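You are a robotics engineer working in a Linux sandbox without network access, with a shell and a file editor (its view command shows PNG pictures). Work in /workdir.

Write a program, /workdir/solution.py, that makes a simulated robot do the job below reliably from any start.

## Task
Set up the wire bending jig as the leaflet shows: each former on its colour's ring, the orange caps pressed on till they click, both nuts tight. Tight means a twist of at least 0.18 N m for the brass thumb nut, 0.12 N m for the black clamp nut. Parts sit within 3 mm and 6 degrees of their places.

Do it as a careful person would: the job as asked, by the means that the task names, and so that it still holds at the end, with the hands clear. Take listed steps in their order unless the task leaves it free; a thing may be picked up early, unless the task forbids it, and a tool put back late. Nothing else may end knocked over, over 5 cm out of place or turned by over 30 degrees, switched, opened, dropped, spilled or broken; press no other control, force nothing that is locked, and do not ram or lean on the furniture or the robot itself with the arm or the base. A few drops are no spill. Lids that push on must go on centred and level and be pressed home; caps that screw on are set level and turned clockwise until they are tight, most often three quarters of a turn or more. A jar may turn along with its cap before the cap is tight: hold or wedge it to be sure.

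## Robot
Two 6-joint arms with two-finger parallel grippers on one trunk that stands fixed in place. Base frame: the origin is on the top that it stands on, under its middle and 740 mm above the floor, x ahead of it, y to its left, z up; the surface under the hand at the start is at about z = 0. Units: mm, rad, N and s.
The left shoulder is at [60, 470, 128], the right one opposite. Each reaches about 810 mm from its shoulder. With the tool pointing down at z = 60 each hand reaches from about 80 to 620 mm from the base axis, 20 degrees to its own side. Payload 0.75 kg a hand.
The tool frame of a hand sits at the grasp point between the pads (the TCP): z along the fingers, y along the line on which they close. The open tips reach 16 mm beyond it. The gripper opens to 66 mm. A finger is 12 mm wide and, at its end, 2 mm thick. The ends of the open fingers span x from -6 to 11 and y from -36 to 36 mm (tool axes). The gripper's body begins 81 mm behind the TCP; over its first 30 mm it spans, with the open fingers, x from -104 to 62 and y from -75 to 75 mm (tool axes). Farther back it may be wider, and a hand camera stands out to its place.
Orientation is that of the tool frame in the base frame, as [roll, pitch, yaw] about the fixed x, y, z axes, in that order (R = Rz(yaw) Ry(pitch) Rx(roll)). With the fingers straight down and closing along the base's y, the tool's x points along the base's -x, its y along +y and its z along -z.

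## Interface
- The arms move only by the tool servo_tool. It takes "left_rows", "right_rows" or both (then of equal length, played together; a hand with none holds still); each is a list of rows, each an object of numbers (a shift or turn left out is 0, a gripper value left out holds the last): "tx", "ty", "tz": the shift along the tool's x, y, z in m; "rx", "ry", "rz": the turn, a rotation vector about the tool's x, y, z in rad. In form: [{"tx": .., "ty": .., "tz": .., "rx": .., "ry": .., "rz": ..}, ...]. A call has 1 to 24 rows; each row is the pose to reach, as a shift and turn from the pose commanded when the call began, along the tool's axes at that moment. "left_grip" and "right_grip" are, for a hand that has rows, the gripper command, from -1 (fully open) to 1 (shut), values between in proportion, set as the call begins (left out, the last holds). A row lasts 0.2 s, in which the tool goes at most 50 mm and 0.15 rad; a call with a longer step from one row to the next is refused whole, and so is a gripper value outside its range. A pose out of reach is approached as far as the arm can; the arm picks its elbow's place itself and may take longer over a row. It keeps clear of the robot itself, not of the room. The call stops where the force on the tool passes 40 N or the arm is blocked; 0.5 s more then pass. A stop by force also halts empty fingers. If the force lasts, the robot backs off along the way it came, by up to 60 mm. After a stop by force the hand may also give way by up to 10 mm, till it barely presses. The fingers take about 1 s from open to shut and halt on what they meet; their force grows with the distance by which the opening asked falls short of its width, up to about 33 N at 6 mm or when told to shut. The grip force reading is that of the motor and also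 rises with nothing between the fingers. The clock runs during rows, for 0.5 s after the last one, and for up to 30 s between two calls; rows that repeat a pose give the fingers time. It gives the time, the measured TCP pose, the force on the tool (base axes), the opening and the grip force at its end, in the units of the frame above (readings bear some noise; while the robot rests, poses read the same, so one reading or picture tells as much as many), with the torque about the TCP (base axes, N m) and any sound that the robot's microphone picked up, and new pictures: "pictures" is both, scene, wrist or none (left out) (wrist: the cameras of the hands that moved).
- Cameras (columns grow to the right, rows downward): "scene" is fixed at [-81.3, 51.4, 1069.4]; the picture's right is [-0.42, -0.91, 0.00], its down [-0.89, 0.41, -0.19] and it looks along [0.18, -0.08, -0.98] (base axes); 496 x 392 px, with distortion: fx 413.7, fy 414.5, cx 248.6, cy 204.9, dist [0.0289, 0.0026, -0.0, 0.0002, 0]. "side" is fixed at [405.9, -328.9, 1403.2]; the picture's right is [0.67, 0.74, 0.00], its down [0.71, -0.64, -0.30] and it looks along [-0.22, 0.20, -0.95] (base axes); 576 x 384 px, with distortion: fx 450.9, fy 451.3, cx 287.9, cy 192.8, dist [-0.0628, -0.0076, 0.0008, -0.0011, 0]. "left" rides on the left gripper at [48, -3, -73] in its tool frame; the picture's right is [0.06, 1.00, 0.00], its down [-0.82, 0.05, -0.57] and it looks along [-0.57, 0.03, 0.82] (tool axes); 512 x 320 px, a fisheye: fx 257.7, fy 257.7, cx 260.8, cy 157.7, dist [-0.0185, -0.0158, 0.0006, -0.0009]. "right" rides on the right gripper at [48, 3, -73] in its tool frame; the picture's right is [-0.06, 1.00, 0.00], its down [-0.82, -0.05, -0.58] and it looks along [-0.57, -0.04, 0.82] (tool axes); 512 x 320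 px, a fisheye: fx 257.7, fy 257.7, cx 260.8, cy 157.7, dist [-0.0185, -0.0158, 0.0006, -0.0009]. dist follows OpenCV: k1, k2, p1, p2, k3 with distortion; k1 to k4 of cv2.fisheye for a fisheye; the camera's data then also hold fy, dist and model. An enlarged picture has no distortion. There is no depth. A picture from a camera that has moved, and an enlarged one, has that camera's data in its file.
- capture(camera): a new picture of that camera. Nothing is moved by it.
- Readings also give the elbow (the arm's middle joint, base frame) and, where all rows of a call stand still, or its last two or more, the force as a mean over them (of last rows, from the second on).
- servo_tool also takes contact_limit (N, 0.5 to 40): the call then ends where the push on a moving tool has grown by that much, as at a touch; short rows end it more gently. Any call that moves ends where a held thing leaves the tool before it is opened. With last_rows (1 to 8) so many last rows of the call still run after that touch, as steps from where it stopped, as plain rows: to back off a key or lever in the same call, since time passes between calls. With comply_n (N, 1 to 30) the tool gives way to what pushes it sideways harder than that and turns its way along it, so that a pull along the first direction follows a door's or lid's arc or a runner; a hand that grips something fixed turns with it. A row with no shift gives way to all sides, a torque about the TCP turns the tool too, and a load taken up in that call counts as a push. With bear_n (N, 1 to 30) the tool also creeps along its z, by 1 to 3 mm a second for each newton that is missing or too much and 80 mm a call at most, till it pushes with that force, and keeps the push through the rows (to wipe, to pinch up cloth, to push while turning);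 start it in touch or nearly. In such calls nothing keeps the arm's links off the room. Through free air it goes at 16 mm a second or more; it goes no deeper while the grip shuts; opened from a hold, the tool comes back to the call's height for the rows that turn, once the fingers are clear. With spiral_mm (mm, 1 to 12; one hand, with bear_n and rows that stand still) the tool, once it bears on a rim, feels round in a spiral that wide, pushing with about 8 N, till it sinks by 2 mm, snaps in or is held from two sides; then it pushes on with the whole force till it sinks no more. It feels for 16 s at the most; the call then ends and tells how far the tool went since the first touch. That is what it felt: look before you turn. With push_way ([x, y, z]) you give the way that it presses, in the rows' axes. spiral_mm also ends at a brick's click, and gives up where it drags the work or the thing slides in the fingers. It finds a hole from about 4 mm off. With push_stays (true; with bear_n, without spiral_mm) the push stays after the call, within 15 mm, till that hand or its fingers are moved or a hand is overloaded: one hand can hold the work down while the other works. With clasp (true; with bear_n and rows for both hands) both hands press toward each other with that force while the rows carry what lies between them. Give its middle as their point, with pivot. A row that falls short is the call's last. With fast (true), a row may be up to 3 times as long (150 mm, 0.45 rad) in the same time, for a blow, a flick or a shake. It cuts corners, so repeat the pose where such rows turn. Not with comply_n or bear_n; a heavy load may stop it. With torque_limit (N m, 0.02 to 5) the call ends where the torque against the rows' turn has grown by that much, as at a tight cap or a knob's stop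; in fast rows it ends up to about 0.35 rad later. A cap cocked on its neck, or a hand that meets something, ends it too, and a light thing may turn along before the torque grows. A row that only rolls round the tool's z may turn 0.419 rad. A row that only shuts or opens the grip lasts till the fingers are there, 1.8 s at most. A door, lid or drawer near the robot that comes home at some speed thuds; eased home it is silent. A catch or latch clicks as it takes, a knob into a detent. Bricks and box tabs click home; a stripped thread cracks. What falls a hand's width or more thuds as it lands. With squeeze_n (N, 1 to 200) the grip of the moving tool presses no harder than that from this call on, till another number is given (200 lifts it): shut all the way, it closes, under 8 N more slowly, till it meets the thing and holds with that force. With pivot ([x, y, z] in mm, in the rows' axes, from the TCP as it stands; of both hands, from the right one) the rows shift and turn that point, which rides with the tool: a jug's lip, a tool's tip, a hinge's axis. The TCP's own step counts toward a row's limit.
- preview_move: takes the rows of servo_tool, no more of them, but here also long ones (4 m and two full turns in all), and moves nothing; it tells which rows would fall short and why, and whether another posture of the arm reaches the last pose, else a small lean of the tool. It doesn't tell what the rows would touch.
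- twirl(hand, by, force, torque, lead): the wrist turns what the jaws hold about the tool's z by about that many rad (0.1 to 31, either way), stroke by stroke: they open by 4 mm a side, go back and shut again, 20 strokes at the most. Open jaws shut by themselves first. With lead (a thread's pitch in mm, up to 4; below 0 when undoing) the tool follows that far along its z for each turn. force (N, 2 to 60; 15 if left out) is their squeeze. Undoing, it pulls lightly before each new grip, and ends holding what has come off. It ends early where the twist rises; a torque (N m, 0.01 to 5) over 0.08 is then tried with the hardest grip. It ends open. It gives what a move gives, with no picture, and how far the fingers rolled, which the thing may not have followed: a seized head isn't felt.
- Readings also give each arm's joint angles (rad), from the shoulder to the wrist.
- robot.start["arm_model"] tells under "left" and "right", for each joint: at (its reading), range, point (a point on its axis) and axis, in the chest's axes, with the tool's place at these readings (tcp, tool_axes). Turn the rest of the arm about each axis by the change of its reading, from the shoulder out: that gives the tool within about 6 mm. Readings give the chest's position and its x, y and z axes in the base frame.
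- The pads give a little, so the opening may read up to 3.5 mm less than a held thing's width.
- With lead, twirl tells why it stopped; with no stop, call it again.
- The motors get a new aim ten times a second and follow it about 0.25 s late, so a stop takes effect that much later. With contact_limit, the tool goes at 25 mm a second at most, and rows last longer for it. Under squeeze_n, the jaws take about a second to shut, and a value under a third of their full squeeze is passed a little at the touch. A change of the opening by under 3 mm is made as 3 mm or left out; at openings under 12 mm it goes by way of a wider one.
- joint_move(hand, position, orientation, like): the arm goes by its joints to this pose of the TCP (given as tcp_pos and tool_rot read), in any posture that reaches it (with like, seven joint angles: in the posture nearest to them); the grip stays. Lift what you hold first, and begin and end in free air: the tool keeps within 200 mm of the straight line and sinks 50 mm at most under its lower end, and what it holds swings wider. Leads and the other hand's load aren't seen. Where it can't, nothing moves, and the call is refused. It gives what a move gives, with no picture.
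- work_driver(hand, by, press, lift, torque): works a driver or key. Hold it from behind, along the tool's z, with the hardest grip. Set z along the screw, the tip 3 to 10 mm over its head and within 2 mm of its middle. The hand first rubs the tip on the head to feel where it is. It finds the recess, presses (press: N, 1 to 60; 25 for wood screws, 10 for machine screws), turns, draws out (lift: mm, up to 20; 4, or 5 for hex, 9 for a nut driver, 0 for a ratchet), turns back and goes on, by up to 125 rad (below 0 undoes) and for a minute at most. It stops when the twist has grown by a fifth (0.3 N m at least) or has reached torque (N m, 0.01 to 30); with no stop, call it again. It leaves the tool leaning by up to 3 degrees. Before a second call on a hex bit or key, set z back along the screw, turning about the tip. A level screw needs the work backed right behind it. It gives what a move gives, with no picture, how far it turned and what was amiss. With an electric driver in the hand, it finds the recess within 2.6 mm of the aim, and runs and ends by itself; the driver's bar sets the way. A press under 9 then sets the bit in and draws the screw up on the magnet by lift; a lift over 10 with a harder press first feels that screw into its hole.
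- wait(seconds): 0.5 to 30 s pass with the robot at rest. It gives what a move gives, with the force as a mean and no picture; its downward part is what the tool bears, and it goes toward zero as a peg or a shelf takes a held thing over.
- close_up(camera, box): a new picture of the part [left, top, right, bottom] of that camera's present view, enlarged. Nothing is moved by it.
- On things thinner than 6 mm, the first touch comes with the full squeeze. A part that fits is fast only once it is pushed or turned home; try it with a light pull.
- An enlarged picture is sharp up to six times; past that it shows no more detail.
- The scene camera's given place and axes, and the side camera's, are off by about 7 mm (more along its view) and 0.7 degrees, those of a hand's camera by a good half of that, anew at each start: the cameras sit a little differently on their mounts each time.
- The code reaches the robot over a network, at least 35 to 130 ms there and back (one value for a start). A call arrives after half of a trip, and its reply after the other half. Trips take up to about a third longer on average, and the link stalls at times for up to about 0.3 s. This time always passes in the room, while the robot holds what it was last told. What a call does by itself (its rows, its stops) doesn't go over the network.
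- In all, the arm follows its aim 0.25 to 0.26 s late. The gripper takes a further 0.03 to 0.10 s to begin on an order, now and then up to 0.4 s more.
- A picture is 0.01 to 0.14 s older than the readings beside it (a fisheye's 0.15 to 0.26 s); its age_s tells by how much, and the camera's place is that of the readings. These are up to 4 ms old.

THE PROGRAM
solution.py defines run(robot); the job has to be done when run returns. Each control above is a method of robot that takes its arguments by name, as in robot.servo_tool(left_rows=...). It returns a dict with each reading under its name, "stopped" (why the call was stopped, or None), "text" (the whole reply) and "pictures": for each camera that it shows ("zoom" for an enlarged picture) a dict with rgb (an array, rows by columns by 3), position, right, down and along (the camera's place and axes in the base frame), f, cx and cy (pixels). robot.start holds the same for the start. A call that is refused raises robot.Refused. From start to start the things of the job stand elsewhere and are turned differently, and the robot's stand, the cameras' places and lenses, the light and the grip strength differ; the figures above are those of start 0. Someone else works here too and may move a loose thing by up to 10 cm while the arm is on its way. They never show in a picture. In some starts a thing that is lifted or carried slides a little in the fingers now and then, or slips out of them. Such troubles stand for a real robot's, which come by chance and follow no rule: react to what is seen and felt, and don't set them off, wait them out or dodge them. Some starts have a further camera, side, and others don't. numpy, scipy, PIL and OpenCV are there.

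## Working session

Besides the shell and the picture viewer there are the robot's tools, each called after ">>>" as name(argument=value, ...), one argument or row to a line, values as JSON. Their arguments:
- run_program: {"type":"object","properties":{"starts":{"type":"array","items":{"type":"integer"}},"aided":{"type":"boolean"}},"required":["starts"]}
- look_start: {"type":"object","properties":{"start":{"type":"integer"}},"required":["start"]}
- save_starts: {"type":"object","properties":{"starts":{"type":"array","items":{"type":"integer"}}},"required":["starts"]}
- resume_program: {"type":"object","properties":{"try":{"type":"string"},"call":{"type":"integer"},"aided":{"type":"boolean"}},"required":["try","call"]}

Start 0 reads:
t: 0.0
left_tcp_pos: [360.8, 209.7, 217.9]
left_tool_rot: [3.128, -0.016, 3.136]
left_ft_force: [-0.6, -0.6, 0.4]
left_moment: [-0.03, 0.0, 0.03]
left_finger_gap: 66.1
left_gripper_force: 0.0
left_joint angles: [0.714, 0.145, 0.0, 1.421, 0.0, 1.597, 0.709]
left_elbow: [137.1, 403.0, 416.0]
right_tcp_pos: [329.5, -122.9, 217.3]
right_tool_rot: [-3.126, -0.016, -3.133]
right_ft_force: [0.2, 0.8, 0.2]
right_moment: [0.0, -0.04, -0.03]
right_finger_gap: 66.1
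right_gripper_force: 0.1
right_joint angles: [0.909, 0.297, 0.0, 1.21, 0.002, 1.658, 0.901]
right_elbow: [148.9, -356.0, 398.1]
chest position: [0.2, 0.1, 127.9]
chest axes: [[1.0, 0.0, 0.0], [0.0, 1.0, 0.0], [0.0, 0.0, 1.0]]
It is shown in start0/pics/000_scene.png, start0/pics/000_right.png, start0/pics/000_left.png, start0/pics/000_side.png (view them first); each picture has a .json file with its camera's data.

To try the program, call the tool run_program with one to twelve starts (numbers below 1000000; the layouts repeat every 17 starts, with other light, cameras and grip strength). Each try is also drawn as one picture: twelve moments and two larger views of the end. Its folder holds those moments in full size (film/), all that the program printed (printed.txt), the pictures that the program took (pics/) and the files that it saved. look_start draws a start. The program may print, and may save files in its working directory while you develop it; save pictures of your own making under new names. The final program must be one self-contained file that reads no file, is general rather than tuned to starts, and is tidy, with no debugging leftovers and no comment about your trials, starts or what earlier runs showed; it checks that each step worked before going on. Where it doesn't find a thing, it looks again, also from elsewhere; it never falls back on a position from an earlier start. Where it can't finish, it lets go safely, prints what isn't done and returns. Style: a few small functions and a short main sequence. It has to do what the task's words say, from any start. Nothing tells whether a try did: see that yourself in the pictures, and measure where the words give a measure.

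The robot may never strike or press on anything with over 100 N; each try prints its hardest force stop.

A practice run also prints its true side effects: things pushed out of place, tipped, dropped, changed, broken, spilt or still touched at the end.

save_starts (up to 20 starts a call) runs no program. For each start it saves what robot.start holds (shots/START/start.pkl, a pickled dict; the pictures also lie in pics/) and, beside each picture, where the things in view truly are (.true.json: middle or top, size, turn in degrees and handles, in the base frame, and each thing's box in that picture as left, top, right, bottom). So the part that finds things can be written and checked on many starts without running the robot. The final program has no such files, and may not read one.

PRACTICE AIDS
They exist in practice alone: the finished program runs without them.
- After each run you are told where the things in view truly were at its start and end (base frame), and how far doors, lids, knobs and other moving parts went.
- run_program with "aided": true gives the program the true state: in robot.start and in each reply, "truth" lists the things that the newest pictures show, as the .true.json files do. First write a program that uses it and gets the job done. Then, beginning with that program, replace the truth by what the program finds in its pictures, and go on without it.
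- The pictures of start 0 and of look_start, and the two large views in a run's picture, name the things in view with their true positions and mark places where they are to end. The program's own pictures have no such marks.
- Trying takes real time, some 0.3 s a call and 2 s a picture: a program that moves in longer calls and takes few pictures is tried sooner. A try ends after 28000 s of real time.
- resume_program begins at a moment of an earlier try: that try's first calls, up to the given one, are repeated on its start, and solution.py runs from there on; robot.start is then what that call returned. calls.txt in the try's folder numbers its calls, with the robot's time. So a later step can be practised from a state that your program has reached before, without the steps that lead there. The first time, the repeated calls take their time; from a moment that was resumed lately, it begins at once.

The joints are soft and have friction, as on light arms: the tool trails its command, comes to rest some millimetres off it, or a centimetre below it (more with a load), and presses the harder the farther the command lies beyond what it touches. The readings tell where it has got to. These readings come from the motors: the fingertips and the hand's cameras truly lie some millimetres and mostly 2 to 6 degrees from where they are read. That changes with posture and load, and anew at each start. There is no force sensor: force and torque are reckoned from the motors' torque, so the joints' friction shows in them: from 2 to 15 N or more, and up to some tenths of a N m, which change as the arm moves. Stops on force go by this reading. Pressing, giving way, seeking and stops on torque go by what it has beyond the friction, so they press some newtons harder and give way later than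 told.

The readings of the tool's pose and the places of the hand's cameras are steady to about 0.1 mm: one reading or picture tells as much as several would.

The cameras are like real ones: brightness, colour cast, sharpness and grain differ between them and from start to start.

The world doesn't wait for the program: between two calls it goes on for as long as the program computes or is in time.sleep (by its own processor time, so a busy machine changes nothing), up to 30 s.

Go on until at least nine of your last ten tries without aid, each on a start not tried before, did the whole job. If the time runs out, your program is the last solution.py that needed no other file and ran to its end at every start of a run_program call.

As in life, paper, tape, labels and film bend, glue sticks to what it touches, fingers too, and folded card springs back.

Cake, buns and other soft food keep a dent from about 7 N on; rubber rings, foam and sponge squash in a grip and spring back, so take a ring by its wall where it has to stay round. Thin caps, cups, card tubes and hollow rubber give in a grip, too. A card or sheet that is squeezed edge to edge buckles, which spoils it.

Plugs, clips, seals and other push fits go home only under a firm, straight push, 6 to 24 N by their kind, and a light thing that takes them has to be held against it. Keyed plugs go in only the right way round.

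```bash
cd /workdir; ls -laR . | head -50; cat start0/pics/*.json; nproc; free -g; python3 -c "import cv2, scipy, numpy; print(cv2.__version__, scipy.__version__, numpy.__version__)"
```

```text
.:
total 16
drwxr-xr-x  4 agent agent 4096 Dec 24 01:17 .
drwxr-xr-x 22 root  root  4096 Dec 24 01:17 ..
drwxr-xr-x  2 agent agent 4096 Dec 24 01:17 pics
drwxr-xr-x  3 agent agent 4096 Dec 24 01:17 start0

./pics:
total 8
drwxr-xr-x 2 agent agent 4096 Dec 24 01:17 .
drwxr-xr-x 4 agent agent 4096 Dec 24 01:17 ..

./start0:
total 12
drwxr-xr-x 3 agent agent 4096 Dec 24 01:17 .
drwxr-xr-x 4 agent agent 4096 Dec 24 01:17 ..
drwxr-xr-x 2 agent agent 4096 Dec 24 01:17 pics

./start0/pics:
total 1172
drwxr-xr-x 2 agent agent   4096 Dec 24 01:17 .
drwxr-xr-x 3 agent agent   4096 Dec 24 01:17 ..
-rw-r--r-- 1 agent agent    273 Jan  1  1970 000_left.json
-rw-r--r-- 1 agent agent 232239 Jan  1  1970 000_left.png
-rw-r--r-- 1 agent agent    275 Jan  1  1970 000_right.json
-rw-r--r-- 1 agent agent 228881 Jan  1  1970 000_right.png
-rw-r--r-- 1 agent agent    271 Jan  1  1970 000_scene.json
-rw-r--r-- 1 agent agent 331412 Jan  1  1970 000_scene.png
-rw-r--r-- 1 agent agent    275 Jan  1  1970 000_side.json
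-rw-r--r-- 1 agent agent 377419 Jan  1  1970 000_side.png
{"position": [314.0, 207.1, 291.3], "right": [-0.0563, 0.9983, 0.0143], "down": [0.8264, 0.0385, 0.5617], "along": [0.5602, 0.0434, -0.8272], "f": 257.7, "cx": 260.8, "cy": 157.7, "fy": 257.7, "dist": [-0.0185, -0.0158, 0.0006, -0.0009], "model": "fisheye", "age_s": 0.226}{"position": [282.4, -119.3, 291.5], "right": [0.0505, 0.9985, -0.0177], "down": [0.826, -0.0318, 0.5629], "along": [0.5615, -0.0431, -0.8263], "f": 257.7, "cx": 260.8, "cy": 157.7, "fy": 257.7, "dist": [-0.0185, -0.0158, 0.0006, -0.0009], "model": "fisheye", "age_s": 0.226}{"position": [-81.3, 51.4, 1069.4], "right": [-0.4176, -0.9087, 0.0], "down": [-0.8912, 0.4095, -0.1949], "along": [0.1771, -0.0814, -0.9808], "f": 413.7, "cx": 248.6, "cy": 204.9, "fy": 414.5, "dist": [0.0289, 0.0026, -0.0, 0.0002, 0], "model": "radial", "age_s": 0.092}{"position": [405.9, -328.9, 1403.2], "right": [0.6707, 0.7417, 0.0], "down": [0.7073, -0.6395, -0.3012], "along": [-0.2234, 0.202, -0.9536], "f": 450.9, "cx": 287.9, "cy": 192.8, "fy": 451.3, "dist": [-0.0628, -0.0076, 0.0008, -0.0011, 0], "model": "radial", "age_s": 0.049}2
               total        used        free      shared  buff/cache   available
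Mem:               3           0           3           0           0           3
Swap:              0           0           0
4.12.0 1.16.1 2.3.5
```

View /workdir/start0/pics/000_scene.png

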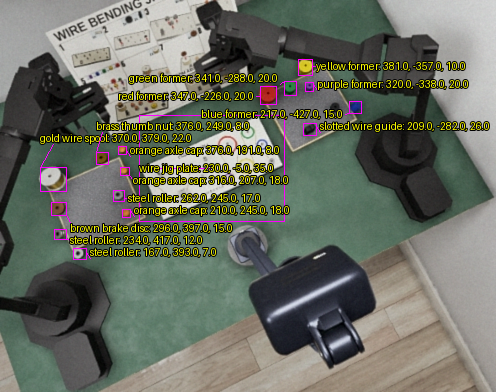

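View /workdir/start0/pics/000_right.png

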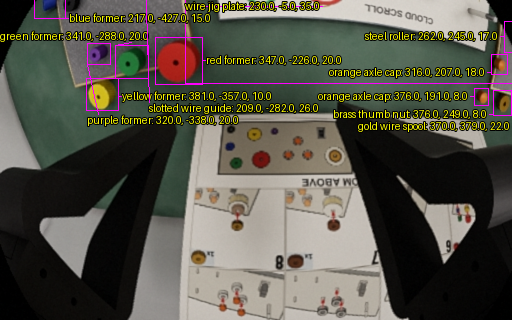

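View /workdir/start0/pics/000_left.png

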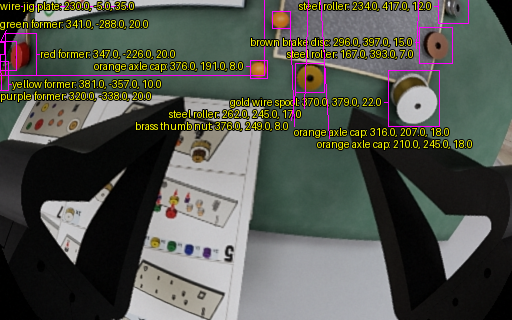

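View /workdir/start0/pics/000_side.png

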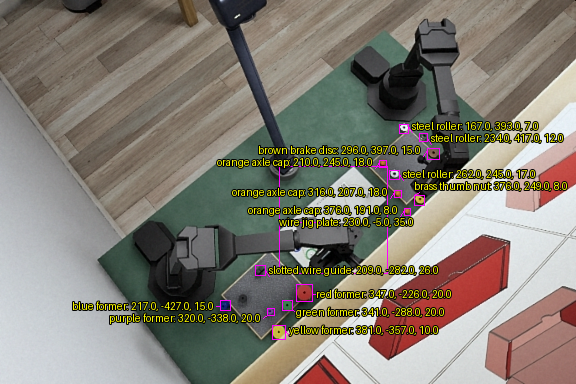

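>>> save_starts(
  starts=[0,1,2,3,4,5,6,7,8,9,10,11,12,13,14,15,16],
)

```text
shots/0: start.pkl, pics/000_scene.true.json, pics/000_right.true.json, pics/000_left.true.json, pics/000_side.true.json
shots/1: start.pkl, pics/000_scene.true.json, pics/000_right.true.json, pics/000_left.true.json, pics/000_side.true.json
shots/2: start.pkl, pics/000_scene.true.json, pics/000_right.true.json, pics/000_left.true.json, pics/000_side.true.json
shots/3: start.pkl, pics/000_scene.true.json, pics/000_right.true.json, pics/000_left.true.json, pics/000_side.true.json
shots/4: start.pkl, pics/000_scene.true.json, pics/000_right.true.json, pics/000_left.true.json, pics/000_side.true.json
shots/5: start.pkl, pics/000_scene.true.json, pics/000_right.true.json, pics/000_left.true.json, pics/000_side.true.json
shots/6: start.pkl, pics/000_scene.true.json, pics/000_right.true.json, pics/000_left.true.json, pics/000_side.true.json
shots/7: start.pkl, pics/000_scene.true.json, pics/000_right.true.json, pics/000_left.true.json, pics/000_side.true.json
shots/8: start.pkl, pics/000_scene.true.json, pics/000_right.true.json, pics/000_left.true.json, pics/000_side.true.json
shots/9: start.pkl, pics/000_scene.true.json, pics/000_right.true.json, pics/000_left.true.json, pics/000_side.true.json
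shots/10: start.pkl, pics/000_scene.true.json, pics/000_right.true.json, pics/000_left.true.json, pics/000_side.true.json
shots/11: start.pkl, pics/000_scene.true.json, pics/000_right.true.json, pics/000_left.true.json, pics/000_side.true.json
shots/12: start.pkl, pics/000_scene.true.json, pics/000_right.true.json, pics/000_left.true.json, pics/000_side.true.json
shots/13: start.pkl, pics/000_scene.true.json, pics/000_right.true.json, pics/000_left.true.json, pics/000_side.true.json
shots/14: start.pkl, pics/000_scene.true.json, pics/000_right.true.json, pics/000_left.true.json, pics/000_side.true.json
shots/15: start.pkl, pics/000_scene.true.json, pics/000_right.true.json, pics/000_left.true.json, pics/000_side.true.json
shots/16: start.pkl, pics/000_scene.true.json, pics/000_right.true.json, pics/000_left.true.json, pics/000_side.true.json
```

```bash
cd /workdir; ls shots/0 shots/0/pics; cat shots/0/pics/000_scene.true.json; echo; python3 -c "
import pickle
d=pickle.load(open('shots/0/start.pkl','rb'))
for k,v in d.items():
    if k=='pictures':
        for c,p in v.items(): print(c,{a:(b if a!='rgb' else b.shape) for a,b in p.items()})
    else: print(k,':',v)
"
```

```text
shots/0:
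pics
start.pkl

shots/0/pics:
000_left.json
000_left.png
000_left.true.json
000_right.json
000_right.png
000_right.true.json
000_scene.json
000_scene.png
000_scene.true.json
000_side.json
000_side.png
000_side.true.json
{"time_s": 0.0, "things": [{"name": "wire jig plate", "centre": [230.0, -5.0, 35.0], "size": [346.0, 156.0, 69.0], "yaw": -90.0, "tilt": 0, "foot_top_z": [0.0, 69.0], "box": [139, 115, 284, 221]}, {"name": "gold wire spool", "centre": [370.0, 379.0, 22.0], "size": [54.0, 51.0, 30.0], "yaw": -62.0, "tilt": 18, "foot_top_z": [-3.0, 48.0], "box": [40, 167, 66, 191]}, {"name": "brown brake disc", "centre": [296.0, 397.0, 15.0], "size": [34.0, 32.0, 10.0], "yaw": -146.0, "tilt": 0, "foot_top_z": [10.0, 20.0], "box": [51, 202, 66, 215]}, {"name": "steel roller", "centre": [234.0, 417.0, 12.0], "size": [26.0, 25.0, 14.0], "yaw": 124.0, "tilt": 26, "foot_top_z": [-2.0, 26.0], "box": [54, 229, 66, 239]}, {"name": "steel roller", "centre": [167.0, 393.0, 7.0], "size": [26.0, 25.0, 14.0], "yaw": 76.0, "tilt": 0, "foot_top_z": [0.0, 14.0], "box": [73, 248, 86, 259]}, {"name": "steel roller", "centre": [262.0, 245.0, 17.0], "size": [26.0, 25.0, 14.0], "yaw": -90.0, "tilt": 0, "foot_top_z": [10.0, 24.0], "box": [113, 190, 124, 201]}, {"name": "red former", "centre": [347.0, -226.0, 20.0], "size": [46.0, 44.0, 20.0], "yaw": 59.0, "tilt": 0, "foot_top_z": [10.0, 30.0], "box": [260, 86, 276, 104]}, {"name": "yellow former", "centre": [381.0, -357.0, 10.0], "size": [38.0, 36.0, 20.0], "yaw": 42.0, "tilt": 0, "foot_top_z": [0.0, 20.0], "box": [298, 59, 312, 75]}, {"name": "green former", "centre": [341.0, -288.0, 20.0], "size": [31.0, 29.0, 20.0], "yaw": -15.0, "tilt": 0, "foot_top_z": [10.0, 30.0], "box": [284, 81, 296, 95]}, {"name": "blue former", "centre": [217.0, -427.0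, 15.0], "size": [25.0, 24.0, 20.0], "yaw": -29.0, "tilt": 33, "foot_top_z": [-3.0, 33.0], "box": [349, 101, 361, 113]}, {"name": "purple former", "centre": [320.0, -338.0, 20.0], "size": [19.0, 18.0, 20.0], "yaw": -136.0, "tilt": 0, "foot_top_z": [10.0, 30.0], "box": [305, 82, 313, 91]}, {"name": "slotted wire guide", "centre": [209.0, -282.0, 26.0], "size": [14.0, 26.0, 32.0], "yaw": 2.0, "tilt": 0, "foot_top_z": [10.0, 42.0], "box": [303, 123, 316, 135]}, {"name": "brass thumb nut", "centre": [376.0, 249.0, 8.0], "size": [30.0, 30.0, 15.0], "yaw": 53.0, "tilt": 0, "foot_top_z": [0.0, 15.0], "box": [96, 152, 108, 164]}, {"name": "orange axle cap", "centre": [376.0, 191.0, 8.0], "size": [18.0, 18.0, 15.0], "yaw": 57.0, "tilt": 0, "foot_top_z": [0.0, 15.0], "box": [118, 146, 126, 154]}, {"name": "orange axle cap", "centre": [316.0, 207.0, 18.0], "size": [18.0, 18.0, 15.0], "yaw": -76.0, "tilt": 0, "foot_top_z": [10.0, 25.0], "box": [120, 167, 129, 175]}, {"name": "orange axle cap", "centre": [210.0, 245.0, 18.0], "size": [18.0, 18.0, 15.0], "yaw": -90.0, "tilt": 0, "foot_top_z": [10.0, 25.0], "box": [122, 209, 130, 217]}]}
stopped : None
text : t: 0.0
left_tcp_pos: [360.8, 209.7, 217.9]
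left_tool_rot: [3.128, -0.016, 3.136]
left_ft_force: [-0.6, -0.6, 0.4]
left_moment: [-0.03, 0.0, 0.03]
left_finger_gap: 66.1
left_gripper_force: 0.0
left_joint angles: [0.714, 0.145, 0.0, 1.421, 0.0, 1.597, 0.709]
left_elbow: [137.1, 403.0, 416.0]
right_tcp_pos: [329.5, -122.9, 217.3]
right_tool_rot: [-3.126, -0.016, -3.133]
right_ft_force: [0.2, 0.8, 0.2]
right_moment: [0.0, -0.04, -0.03]
right_finger_gap: 66.1
right_gripper_force: 0.1
right_joint angles: [0.909, 0.297, 0.0, 1.21, 0.002, 1.658, 0.901]
right_elbow: [148.9, -356.0, 398.1]
chest position: [0.2, 0.1, 127.9]
chest axes: [[1.0, 0.0, 0.0], [0.0, 1.0, 0.0], [0.0, 0.0, 1.0]]
t : 0.0
left_tcp_pos : [360.8, 209.7, 217.9]
left_tool_rot : [3.128, -0.016, 3.136]
left_ft_force : [-0.6, -0.6, 0.4]
left_moment : [-0.03, 0.0, 0.03]
left_finger_gap : 66.1
left_gripper_force : 0.0
left_joint angles : [0.714, 0.145, 0.0, 1.421, 0.0, 1.597, 0.709]
left_elbow : [137.1, 403.0, 416.0]
right_tcp_pos : [329.5, -122.9, 217.3]
right_tool_rot : [-3.126, -0.016, -3.133]
right_ft_force : [0.2, 0.8, 0.2]
right_moment : [0.0, -0.04, -0.03]
right_finger_gap : 66.1
right_gripper_force : 0.1
right_joint angles : [0.909, 0.297, 0.0, 1.21, 0.002, 1.658, 0.901]
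right_elbow : [148.9, -356.0, 398.1]
chest position : [0.2, 0.1, 127.9]
chest axes : [[1.0, 0.0, 0.0], [0.0, 1.0, 0.0], [0.0, 0.0, 1.0]]
scene {'position': array([ -81.3,   51.4, 1069.4]), 'right': array([-0.4176, -0.9087,  0.    ]), 'down': array([-0.8912,  0.4095, -0.1949]), 'along': array([ 0.1771, -0.0814, -0.9808]), 'f': 413.7, 'cx': 248.6, 'cy': 204.9, 'fy': 414.5, 'dist': array([ 0.0289,  0.0026, -0.    ,  0.0002,  0.    ]), 'model': 'radial', 'age_s': 0.092, 'rgb': (392, 496, 3)}
right {'position': array([ 282.4, -119.3,  291.5]), 'right': array([ 0.0505,  0.9985, -0.0177]), 'down': array([ 0.826 , -0.0318,  0.5629]), 'along': array([ 0.5615, -0.0431, -0.8263]), 'f': 257.7, 'cx': 260.8, 'cy': 157.7, 'fy': 257.7, 'dist': array([-0.0185, -0.0158,  0.0006, -0.0009]), 'model': 'fisheye', 'age_s': 0.226, 'rgb': (320, 512, 3)}
left {'position': array([314. , 207.1, 291.3]), 'right': array([-0.0563,  0.9983,  0.0143]), 'down': array([0.8264, 0.0385, 0.5617]), 'along': array([ 0.5602,  0.0434, -0.8272]), 'f': 257.7, 'cx': 260.8, 'cy': 157.7, 'fy': 257.7, 'dist': array([-0.0185, -0.0158,  0.0006, -0.0009]), 'model': 'fisheye', 'age_s': 0.226, 'rgb': (320, 512, 3)}
side {'position': array([ 405.9, -328.9, 1403.2]), 'right': array([0.6707, 0.7417, 0.    ]), 'down': array([ 0.7073, -0.6395, -0.3012]), 'along': array([-0.2234,  0.202 , -0.9536]), 'f': 450.9, 'cx': 287.9, 'cy': 192.8, 'fy': 451.3, 'dist': array([-0.0628, -0.0076,  0.0008, -0.0011,  0.    ]), 'model': 'radial', 'age_s': 0.049, 'rgb': (384, 576, 3)}
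arm_model : {'left': {'at': [0.71297, 0.14504, 0.0, 1.42122, 0.0007, 1.59698, 0.70773], 'range': [[-3.05433, 3.05433], [-1.81514, 1.22173], [0.0, 0.0], [0.03491, 3.10669], [-3.05433, 3.05433], [-1.8326, 2.19911], [-3.05433, 3.05433]], 'point': [[60.0, 470.0, -48.0], [60.0, 470.0, 0.0], [60.0, 470.0, 0.0], [137.4, 403.1, 288.3], [288.7, 272.3, 289.2], [364.3, 206.9, 289.6], [362.5, 208.3, 184.9]], 'axis': [[0.0, 0.0, -1.0], [0.6541, 0.7564, 0.0], [0.0, 0.0, 0.0], [0.6541, 0.7564, 0.0], [-0.7564, 0.6541, -0.0045], [0.6541, 0.7564, -0.0007], [0.0168, -0.0136, 0.9998]], 'slides': [False, False, False, False, False, False, False], 'tcp': [361.0, 209.6, 89.9], 'tool_axes': [[-0.9999, 0.0044, 0.0161], [0.0046, 0.9999, 0.0135], [-0.016, 0.0136, -0.9998]]}, 'right': {'at': [0.91001, 0.29653, 0.0, 1.20934, 0.00227, 1.65859, 0.90129], 'range': [[-3.05433, 3.05433], [-1.81514, 1.22173], [0.0, 0.0], [0.03491, 3.10669], [-3.05433, 3.05433], [-1.8326, 2.19911], [-3.05433, 3.05433]], 'point': [[60.0, -470.0, -48.0], [60.0, -470.0, 0.0], [60.0, -470.0, 0.0], [148.8, -355.8, 269.5], [271.3, -198.3, 282.5], [332.5, -119.5, 289.0], [330.8, -121.2, 184.3]], 'axis': [[0.0, 0.0, 1.0], [-0.7895, 0.6138, 0.0], [0.0, 0.0, 0.0], [-0.7895, 0.6138, 0.0], [0.6125, 0.7878, 0.0649], [-0.7896, 0.6136, 0.0023], [-0.0159, -0.0167, -0.9997]], 'slides': [False, False, False, False, False, False, False], 'tcp': [329.4, -122.8, 89.3], 'tool_axes': [[-0.9999, -0.008, 0.0152], [-0.0083, 0.9998, -0.0165], [-0.0151, -0.0166, -0.9997]]}}
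```

```bash
cd /workdir; mkdir -p dev; python3 -c "
import pickle, cv2, numpy as np
ims=[]
for s in range(17):
    d=pickle.load(open(f'shots/{s}/start.pkl','rb'))
    print(s, list(d['pictures']), d['pictures']['scene']['rgb'].shape, d['pictures']['scene']['position'], d['pictures']['scene']['along'],d['pictures']['scene']['f'], d['left_tcp_pos'], d['right_tcp_pos'], d['pictures']['left']['rgb'].shape, d['pictures']['left']['f'])
    im=d['pictures']['scene']['rgb'][:,:,::-1]
    ims.append(cv2.resize(im,(640,500)))
cv2.imwrite('dev/m1.png',np.vstack([np.hstack(ims[0:3]),np.hstack(ims[3:6])]))
cv2.imwrite('dev/m2.png',np.vstack([np.hstack(ims[6:9]),np.hstack(ims[9:12])]))
cv2.imwrite('dev/m3.png',np.vstack([np.hstack(ims[12:15]),np.hstack(ims[15:17]+[ims[0]])]))
"
```

```text
0 ['scene', 'right', 'left', 'side'] (392, 496, 3) [ -81.3   51.4 1069.4] [ 0.1771 -0.0814 -0.9808] 413.7 [360.8, 209.7, 217.9] [329.5, -122.9, 217.3] (320, 512, 3) 257.7
1 ['scene', 'right', 'left', 'side'] (392, 496, 3) [410.7 565.6 849.6] [-0.1932 -0.5492 -0.813 ] 390.5 [295.5, 196.0, 286.2] [330.7, -120.9, 217.4] (320, 512, 3) 257.7
2 ['scene', 'right', 'left', 'side'] (392, 496, 3) [ 47.4 618.6 861.7] [ 0.2578 -0.5406 -0.8008] 423.8 [326.6, 262.0, 289.0] [334.2, -109.5, 241.8] (320, 512, 3) 257.7
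3 ['scene', 'right', 'left', 'side'] (392, 496, 3) [ -29.2 -611.7  929.6] [ 0.2822  0.4875 -0.8263] 376.2 [335.7, 108.3, 217.3] [309.1, -171.4, 281.5] (320, 512, 3) 257.7
4 ['scene', 'right', 'left', 'side'] (392, 496, 3) [-164.5   62.3 1053.9] [ 3.889e-01  8.000e-04 -9.213e-01] 472.1 [392.7, 287.9, 239.3] [334.7, -106.9, 252.5] (320, 512, 3) 257.7
5 ['scene', 'right', 'left', 'side'] (392, 496, 3) [308.9 921.8 335.6] [-0.2274 -0.939  -0.2578] 525.3 [438.3, 362.8, 217.9] [342.8, -77.9, 216.7] (320, 512, 3) 257.7
6 ['scene', 'right', 'left', 'side'] (392, 496, 3) [463.3 797.5 661.3] [-0.1535 -0.7705 -0.6187] 399.4 [301.8, 185.5, 282.7] [331.0, -119.0, 216.9] (320, 512, 3) 257.7
7 ['scene', 'right', 'left', 'side'] (392, 496, 3) [-399.2  556.5  414.3] [ 0.6865 -0.6516 -0.3227] 496.9 [338.5, 97.8, 216.7] [301.0, -185.0, 291.2] (320, 512, 3) 257.7
8 ['scene', 'right', 'left', 'side'] (392, 496, 3) [198.8 814.3 656.1] [-0.0763 -0.7639 -0.6408] 431.4 [333.8, 252.2, 277.3] [349.9, -35.6, 215.7] (320, 512, 3) 257.7
9 ['scene', 'right', 'left', 'side'] (392, 496, 3) [-299.1  483.6  715.2] [ 0.5618 -0.5072 -0.6535] 495.5 [336.2, 107.0, 216.6] [320.0, -147.9, 217.5] (320, 512, 3) 257.7
10 ['scene', 'right', 'left', 'side'] (392, 496, 3) [602.6 718.4 543.5] [-0.3067 -0.7905 -0.5302] 469.1 [349.7, 42.5, 215.6] [351.1, -225.7, 218.7] (320, 512, 3) 257.7
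11 ['scene', 'right', 'left', 'side'] (392, 496, 3) [208.3 870.4 457.1] [ 0.0834 -0.9055 -0.4161] 471.4 [303.7, 182.1, 259.0] [348.0, -46.2, 215.7] (320, 512, 3) 257.7
12 ['scene', 'right', 'left', 'side'] (392, 496, 3) [  16.7 -503.1  918.2] [ 0.2645  0.4565 -0.8495] 400.4 [363.5, 205.9, 217.9] [335.9, -103.2, 217.0] (320, 512, 3) 257.7
13 ['scene', 'right', 'left', 'side'] (392, 496, 3) [540.1 919.6 901.9] [-0.2429 -0.7284 -0.6406] 539.3 [281.4, 65.4, 264.7] [320.3, -146.7, 217.5] (320, 512, 3) 257.7
14 ['scene', 'right', 'left', 'side'] (392, 496, 3) [  66.6  733.7 1237.7] [ 0.0929 -0.5274 -0.8445] 485.7 [350.4, 228.3, 217.8] [336.8, -100.5, 216.8] (320, 512, 3) 257.7
15 ['scene', 'right', 'left', 'side'] (392, 496, 3) [500.8 812.  639.6] [-0.2702 -0.7373 -0.6192] 438.1 [299.8, 188.9, 250.6] [329.6, -122.8, 218.0] (320, 512, 3) 257.7
16 ['scene', 'right', 'left', 'side'] (392, 496, 3) [-216.3  782.5  394.1] [ 0.6072 -0.7368 -0.2975] 539.3 [381.9, 229.6, 218.1] [327.9, -126.8, 217.4] (320, 512, 3) 257.7
```

View /workdir/dev/m1.png

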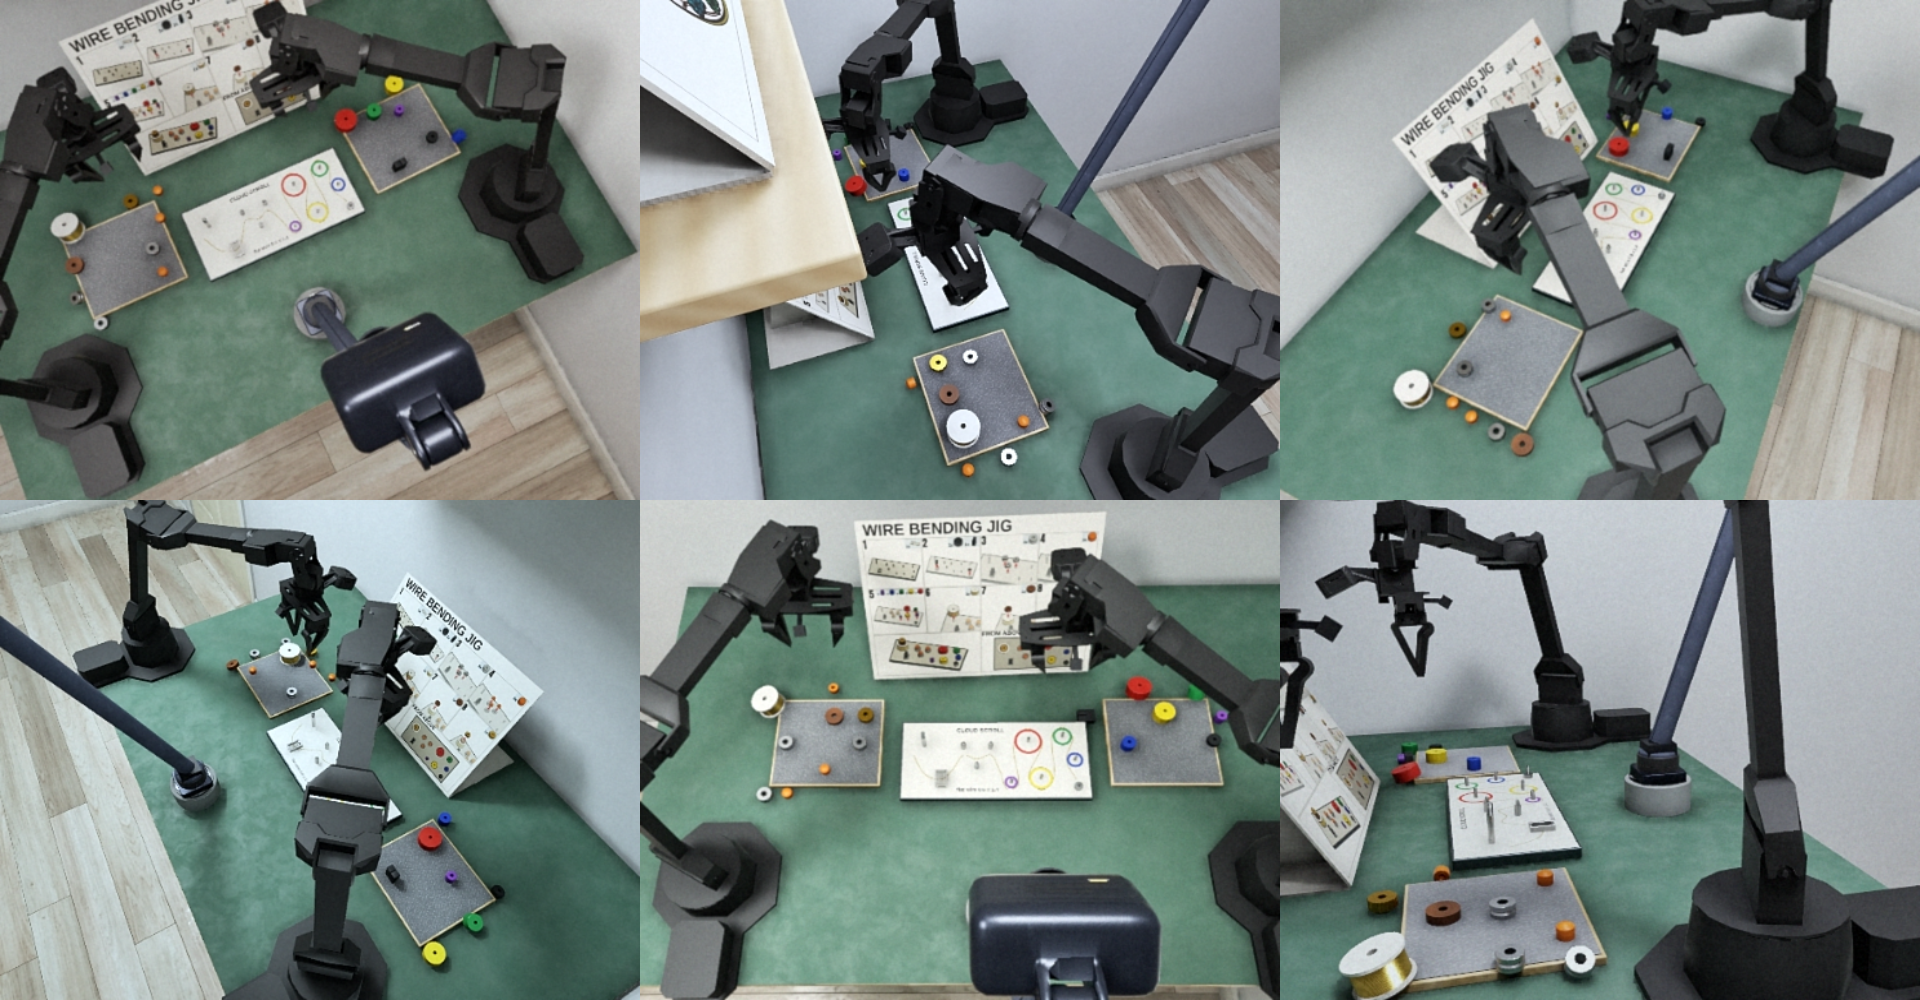

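View /workdir/dev/m2.png

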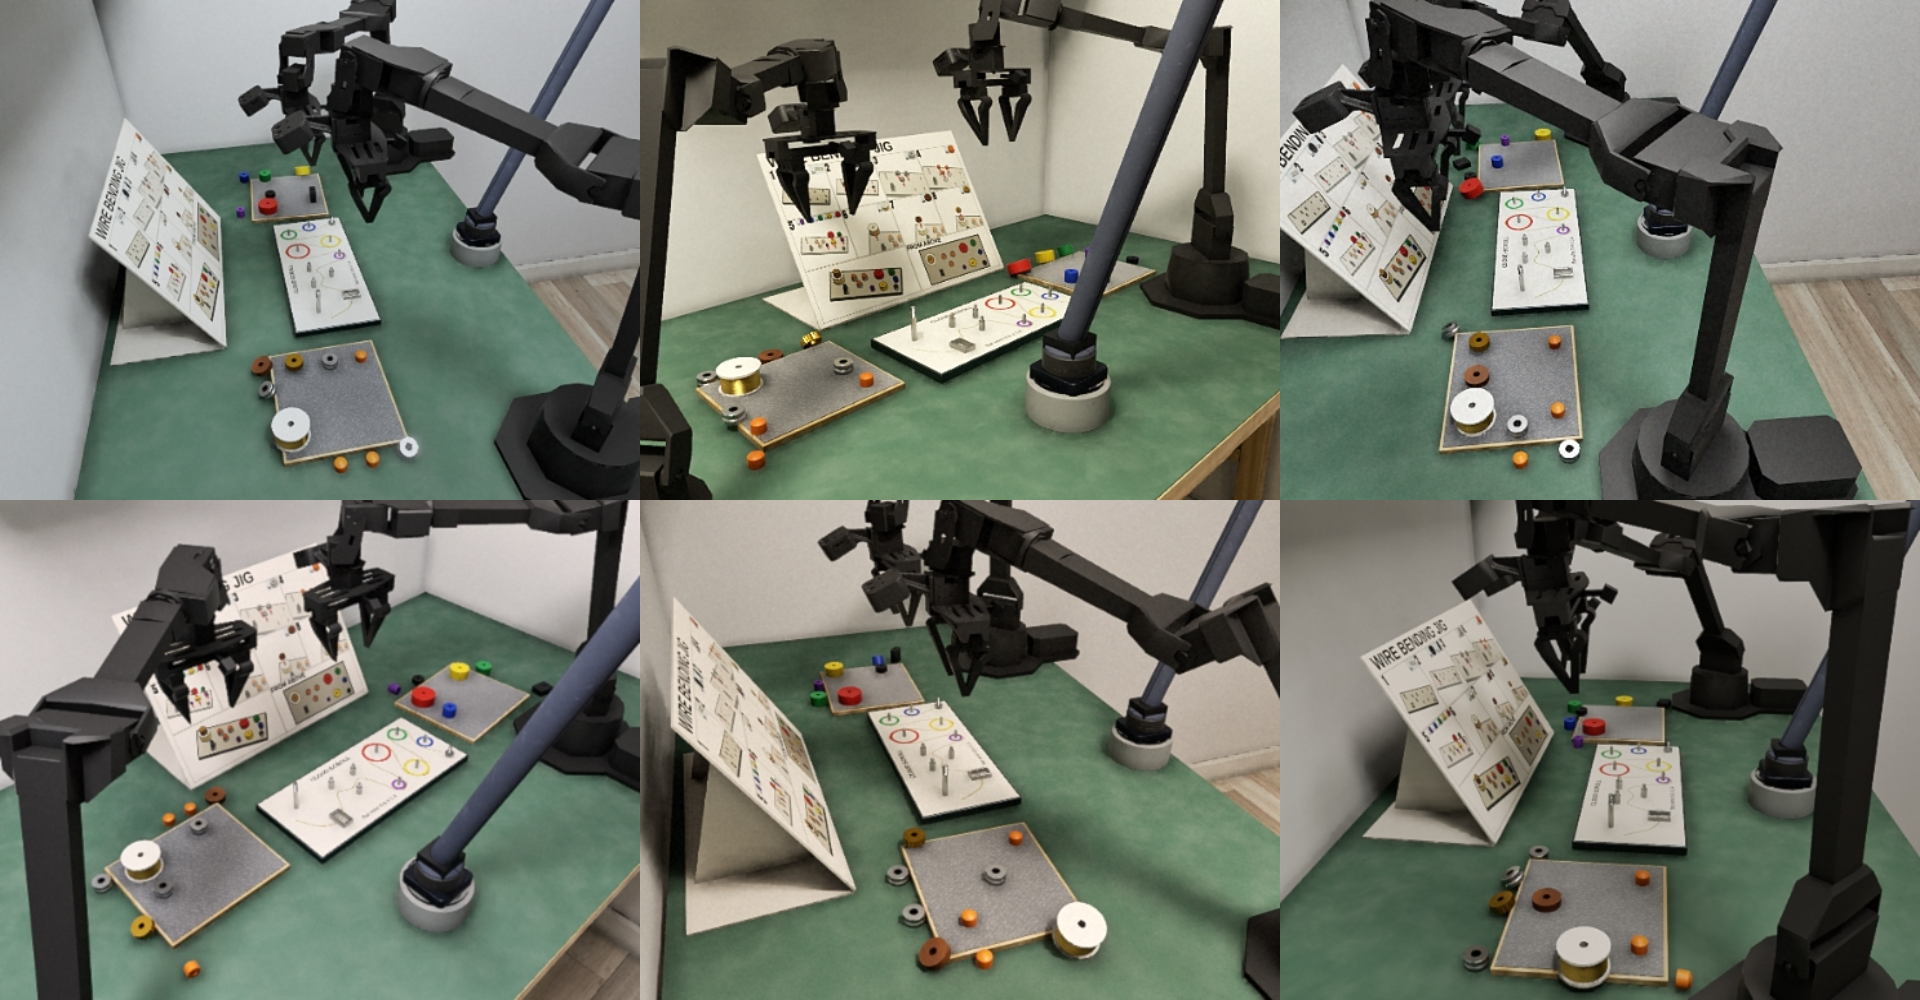

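```bash
cd /workdir; cat > dev/truth.py <<'E'
import json,glob
def things(s):
    out={}
    for f in glob.glob(f'/workdir/shots/{s}/pics/*.true.json'):
        for t in json.load(open(f))['things']:
            out[(t['name'],tuple(t['centre']))]=t
    return sorted(out.values(),key=lambda t:t['name'])
if __name__=='__main__':
    for s in range(17):
        T=things(s)
        print(s,len(T),'; '.join(f"{''.join(w[0] if i<len(t['name'].split())-1 else w[:3] for i,w in enumerate(t['name'].split()))} {int(t['centre'][0])},{int(t['centre'][1])},{int(t['centre'][2])}"+(f" T{t['tilt']}" if t['tilt'] else '')+(f" y{int(t['yaw'])}" if 'plate' in t['name'] or 'guide' in t['name'] else '') for t in T))
    S={}
    for s in range(17):
        for t in things(s): S.setdefault(t['name'],set()).add(tuple(t['size']))
    print(S)
    print({k for s in range(17) for t in things(s) for k in t})
E
python3 dev/truth.py
```

```text
0 16 bfor 217,-427,15 T33; btnut 376,249,8; bbdis 296,397,15; gwspo 370,379,22 T18; gfor 341,-288,20; oacap 376,191,8; oacap 316,207,18; oacap 210,245,18; pfor 320,-338,20; rfor 347,-226,20; swgui 209,-282,26 y2; srol 234,417,12 T26; srol 167,393,7; srol 262,245,17; wjpla 230,-5,35 y-90; yfor 381,-357,10
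1 16 bfor 247,-297,20; btnut 320,187,18; bbdis 320,247,15; gwspo 318,313,25; gfor 336,-468,16 T26; oacap 331,372,8; oacap 376,202,9 T90; oacap 219,333,18; pfor 379,-429,10; rfor 360,-303,17 T20; swgui 237,-485,16 y-16; srol 263,376,7; srol 170,321,12 T29; srol 262,195,17; wjpla 230,-55,35 y-90; yfor 315,-366,20
2 16 bfor 365,-411,20; btnut 481,301,8; bbdis 275,426,5; gwspo 479,426,15; gfor 448,-402,20; oacap 412,416,8; oacap 417,242,18; oacap 371,423,8; pfor 487,-357,9 T90; rfor 420,-253,20; swgui 310,-280,26 y0; srol 321,427,7; srol 424,360,17; srol 456,237,17; wjpla 330,-5,35 y-90; yfor 422,-323,20
3 16 bfor 429,-329,10; btnut 431,259,8; bbdis 224,315,11 T21; gwspo 368,263,25; gfor 341,-527,16 T25; oacap 260,265,18; oacap 407,208,18; oacap 431,149,8; pfor 357,-439,20; rfor 370,-353,20; swgui 260,-380,26 y0; srol 293,326,7; srol 387,325,7; srol 312,145,17; wjpla 280,-105,35 y-90; yfor 245,-537,10
4 16 bfor 308,-250,20; btnut 370,237,18; bbdis 370,297,15; gwspo 398,422,21 T14; gfor 418,-392,17 T32; oacap 217,371,8; oacap 260,305,18; oacap 434,304,8 T180; pfor 367,-431,10; rfor 428,-284,16 T15; swgui 372,-180,7 T90 y82; srol 214,411,7; srol 313,381,17; srol 312,245,17; wjpla 280,-5,35 y-90; yfor 372,-323,20
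5 16 bfor 258,-250,20; btnut 381,243,8; bbdis 320,297,15; gwspo 373,392,22 T16; gfor 373,-437,10; oacap 210,365,18; oacap 320,188,9 T86; oacap 210,245,18; pfor 382,-359,9 T90; rfor 372,-235,17 T18; swgui 370,-308,16 y6; srol 207,415,13 T30; srol 262,305,17; srol 265,400,17; wjpla 230,-5,35 y-90; yfor 322,-323,20
6 16 bfor 453,-428,10; btnut 420,237,18; bbdis 472,226,11 T21; gwspo 443,365,25; gfor 399,-405,20; oacap 384,421,8; oacap 339,422,8; oacap 310,245,18; pfor 474,-257,10; rfor 408,-253,20; swgui 297,-273,26 y-4; srol 287,417,12 T26; srol 468,279,13 T32; srol 362,245,17; wjpla 330,-5,35 y-90; yfor 299,-417,17 T25
7 16 bfor 258,-350,20; btnut 367,130,14 T51; bbdis 378,191,5; gwspo 318,263,25; gfor 371,-480,16 T26; oacap 209,294,18; oacap 166,320,8; oacap 210,145,18; pfor 317,-490,20; rfor 366,-328,18 T24; swgui 210,-380,26 y0; srol 252,303,17; srol 375,283,7; srol 262,145,17; wjpla 230,-105,35 y-90; yfor 377,-420,15 T18
8 16 bfor 316,-294,20; btnut 320,237,18; bbdis 320,297,15; gwspo 318,363,25; gfor 378,-397,15 T24; oacap 210,365,18; oacap 259,426,8; oacap 210,245,18; pfor 302,-391,20; rfor 365,-194,17 T19; swgui 397,-315,7 T90 y-45; srol 198,421,7; srol 262,385,17; srol 366,199,13 T32; wjpla 230,-5,35 y-90; yfor 214,-427,10
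9 16 bfor 255,-352,20; btnut 229,317,10 T17; bbdis 377,97,5; gwspo 318,263,25; gfor 308,-532,10; oacap 137,305,9 T90; oacap 379,144,8; oacap 381,182,8; pfor 385,-345,9 T90; rfor 317,-351,20; swgui 185,-559,7 T90 y-21; srol 262,265,17; srol 337,320,7; srol 328,161,17; wjpla 230,-105,35 y-90; yfor 327,-475,20
10 16 bfor 328,-515,15 T29; btnut 432,111,18; bbdis 465,299,12 T27; gwspo 307,330,21 T15; gfor 481,-372,10; oacap 416,320,8; oacap 414,268,18; oacap 302,154,18; pfor 471,-431,10; rfor 424,-346,20; swgui 283,-532,16 y141; srol 469,163,7; srol 356,212,17; srol 469,235,7; wjpla 330,-105,35 y-90; yfor 429,-483,20
11 16 bfor 373,-291,10; btnut 371,302,10 T18; bbdis 320,297,15; gwspo 265,396,25; gfor 378,-396,10; oacap 210,365,18; oacap 164,402,9 T90; oacap 210,245,18; pfor 345,-197,10; rfor 320,-253,20; swgui 181,-447,7 T90 y0; srol 378,390,7; srol 371,251,12 T29; srol 349,192,7; wjpla 230,-5,35 y-90; yfor 270,-436,10
12 16 bfor 358,-250,20; btnut 471,195,8; bbdis 420,297,15; gwspo 470,397,23 T18; gfor 412,-271,20; oacap 311,429,8 T180; oacap 478,320,8; oacap 260,423,8; pfor 470,-261,10; rfor 259,-430,10; swgui 310,-280,26 y0; srol 397,398,17; srol 421,220,17; srol 362,245,17; wjpla 330,-5,35 y-90; yfor 361,-434,10
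13 16 bfor 423,-426,15 T27; btnut 269,327,8; bbdis 418,195,12 T26; gwspo 426,309,21 T14; gfor 421,-486,16 T27; oacap 212,300,8; oacap 375,123,18; oacap 435,116,8 T180; pfor 359,-410,20; rfor 430,-298,10; swgui 305,-533,16 y122; srol 333,289,17; srol 390,248,17; srol 312,145,17; wjpla 280,-105,35 y-90; yfor 366,-460,20
14 16 bfor 320,-370,20; btnut 320,237,18; bbdis 350,290,15; gwspo 326,398,25; gfor 371,-417,16 T29; oacap 210,365,18; oacap 203,425,8; oacap 210,245,18; pfor 260,-310,20; rfor 346,-228,20; swgui 210,-280,26 y0; srol 264,375,17; srol 371,211,12 T28; srol 262,245,17; wjpla 230,-5,35 y-90; yfor 349,-317,20
15 16 bfor 273,-432,10; btnut 469,213,12 T39; bbdis 432,267,15; gwspo 448,415,23 T19; gfor 479,-417,10; oacap 298,361,18; oacap 307,397,18; oacap 346,403,18; pfor 404,-317,20; rfor 469,-327,17 T20; swgui 450,-271,26 y-136; srol 350,364,17; srol 263,408,12 T30; srol 359,245,17; wjpla 330,-5,35 y-90; yfor 415,-436,10
16 16 bfor 478,-411,10; btnut 274,376,18; bbdis 415,293,15; gwspo 417,411,23 T18; gfor 392,-423,17 T32; oacap 311,429,8 T180; oacap 481,281,8 T180; oacap 479,342,8; pfor 268,-420,10; rfor 453,-203,17 T18; swgui 310,-280,26 y0; srol 468,231,13 T32; srol 357,298,17; srol 452,184,7; wjpla 330,-5,35 y-90; yfor 326,-427,16 T21
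{'blue former': {(25.0, 24.0, 20.0)}, 'brass thumb nut': {(30.0, 30.0, 15.0)}, 'brown brake disc': {(34.0, 32.0, 10.0)}, 'gold wire spool': {(54.0, 51.0, 30.0)}, 'green former': {(31.0, 29.0, 20.0)}, 'orange axle cap': {(18.0, 18.0, 15.0)}, 'purple former': {(19.0, 18.0, 20.0)}, 'red former': {(46.0, 44.0, 20.0)}, 'slotted wire guide': {(14.0, 26.0, 32.0)}, 'steel roller': {(26.0, 25.0, 14.0)}, 'wire jig plate': {(346.0, 156.0, 69.0)}, 'yellow former': {(38.0, 36.0, 20.0)}}
{'name', 'box', 'size', 'centre', 'tilt', 'yaw', 'foot_top_z'}
```

```bash
cd /workdir; cat > solution.py <<'E'
import numpy as np, pickle, cv2
from scipy.spatial.transform import Rotation as Rot
def pose(r,h): return np.array(r[h+'_tcp_pos'],float), Rot.from_euler('xyz',r[h+'_tool_rot']).as_matrix()
def down(yaw=0): return Rot.from_euler('z',yaw).as_matrix()@np.diag([-1.,1,-1])
def move(robot,r,h,p,R,**k):
    p0,R0=pose(r,h)
    d=R0.T@(np.array(p)-p0)/1000; w=Rot.from_matrix(R0.T@R).as_rotvec()
    n=int(min(24,max(2,np.linalg.norm(d)/0.03+1,np.linalg.norm(w)/0.13+1)))
    rows=[dict(zip(['tx','ty','tz','rx','ry','rz'],map(float,np.r_[d,w]*(i+1)/n))) for i in range(n)]
    r=robot.servo_tool(**{h+'_rows':rows},**k)
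    print(p, r['text']); return r
def save(r,n):
    for c,p in r['pictures'].items():
        cv2.imwrite(f'{n}_{c}.png',p['rgb'][:,:,::-1]); print(n,c,{a:(b if a!='rgb' else b.shape) for a,b in p.items()})
def run(robot):
    r=robot.start
    print([a for a in dir(robot) if not a.startswith('_')])
    r=move(robot,r,'left',[300,400,220],down())
    r=move(robot,r,'right',[300,-400,220],down())
    for n,b in dict(a=[165,5,270,75],b=[260,5,365,75],c=[165,60,270,140],d=[260,60,365,140],e=[200,165,280,240],f=[275,165,355,240]).items():
        z=robot.close_up(camera='scene',box=b); save(z,'leaf'+n)
    print(z['text'], z.keys())
    r=move(robot,r,'right',[330,-100,130],down(),pictures='wrist'); save(r,'r1')
    z=robot.close_up(camera='right',box=[128,0,384,160]); save(z,'r1')
    z=robot.close_up(camera='right',box=[0,0,512,320]); save(z,'r2')
    print(z.get('truth'))
E
```

```text
(no output)
```

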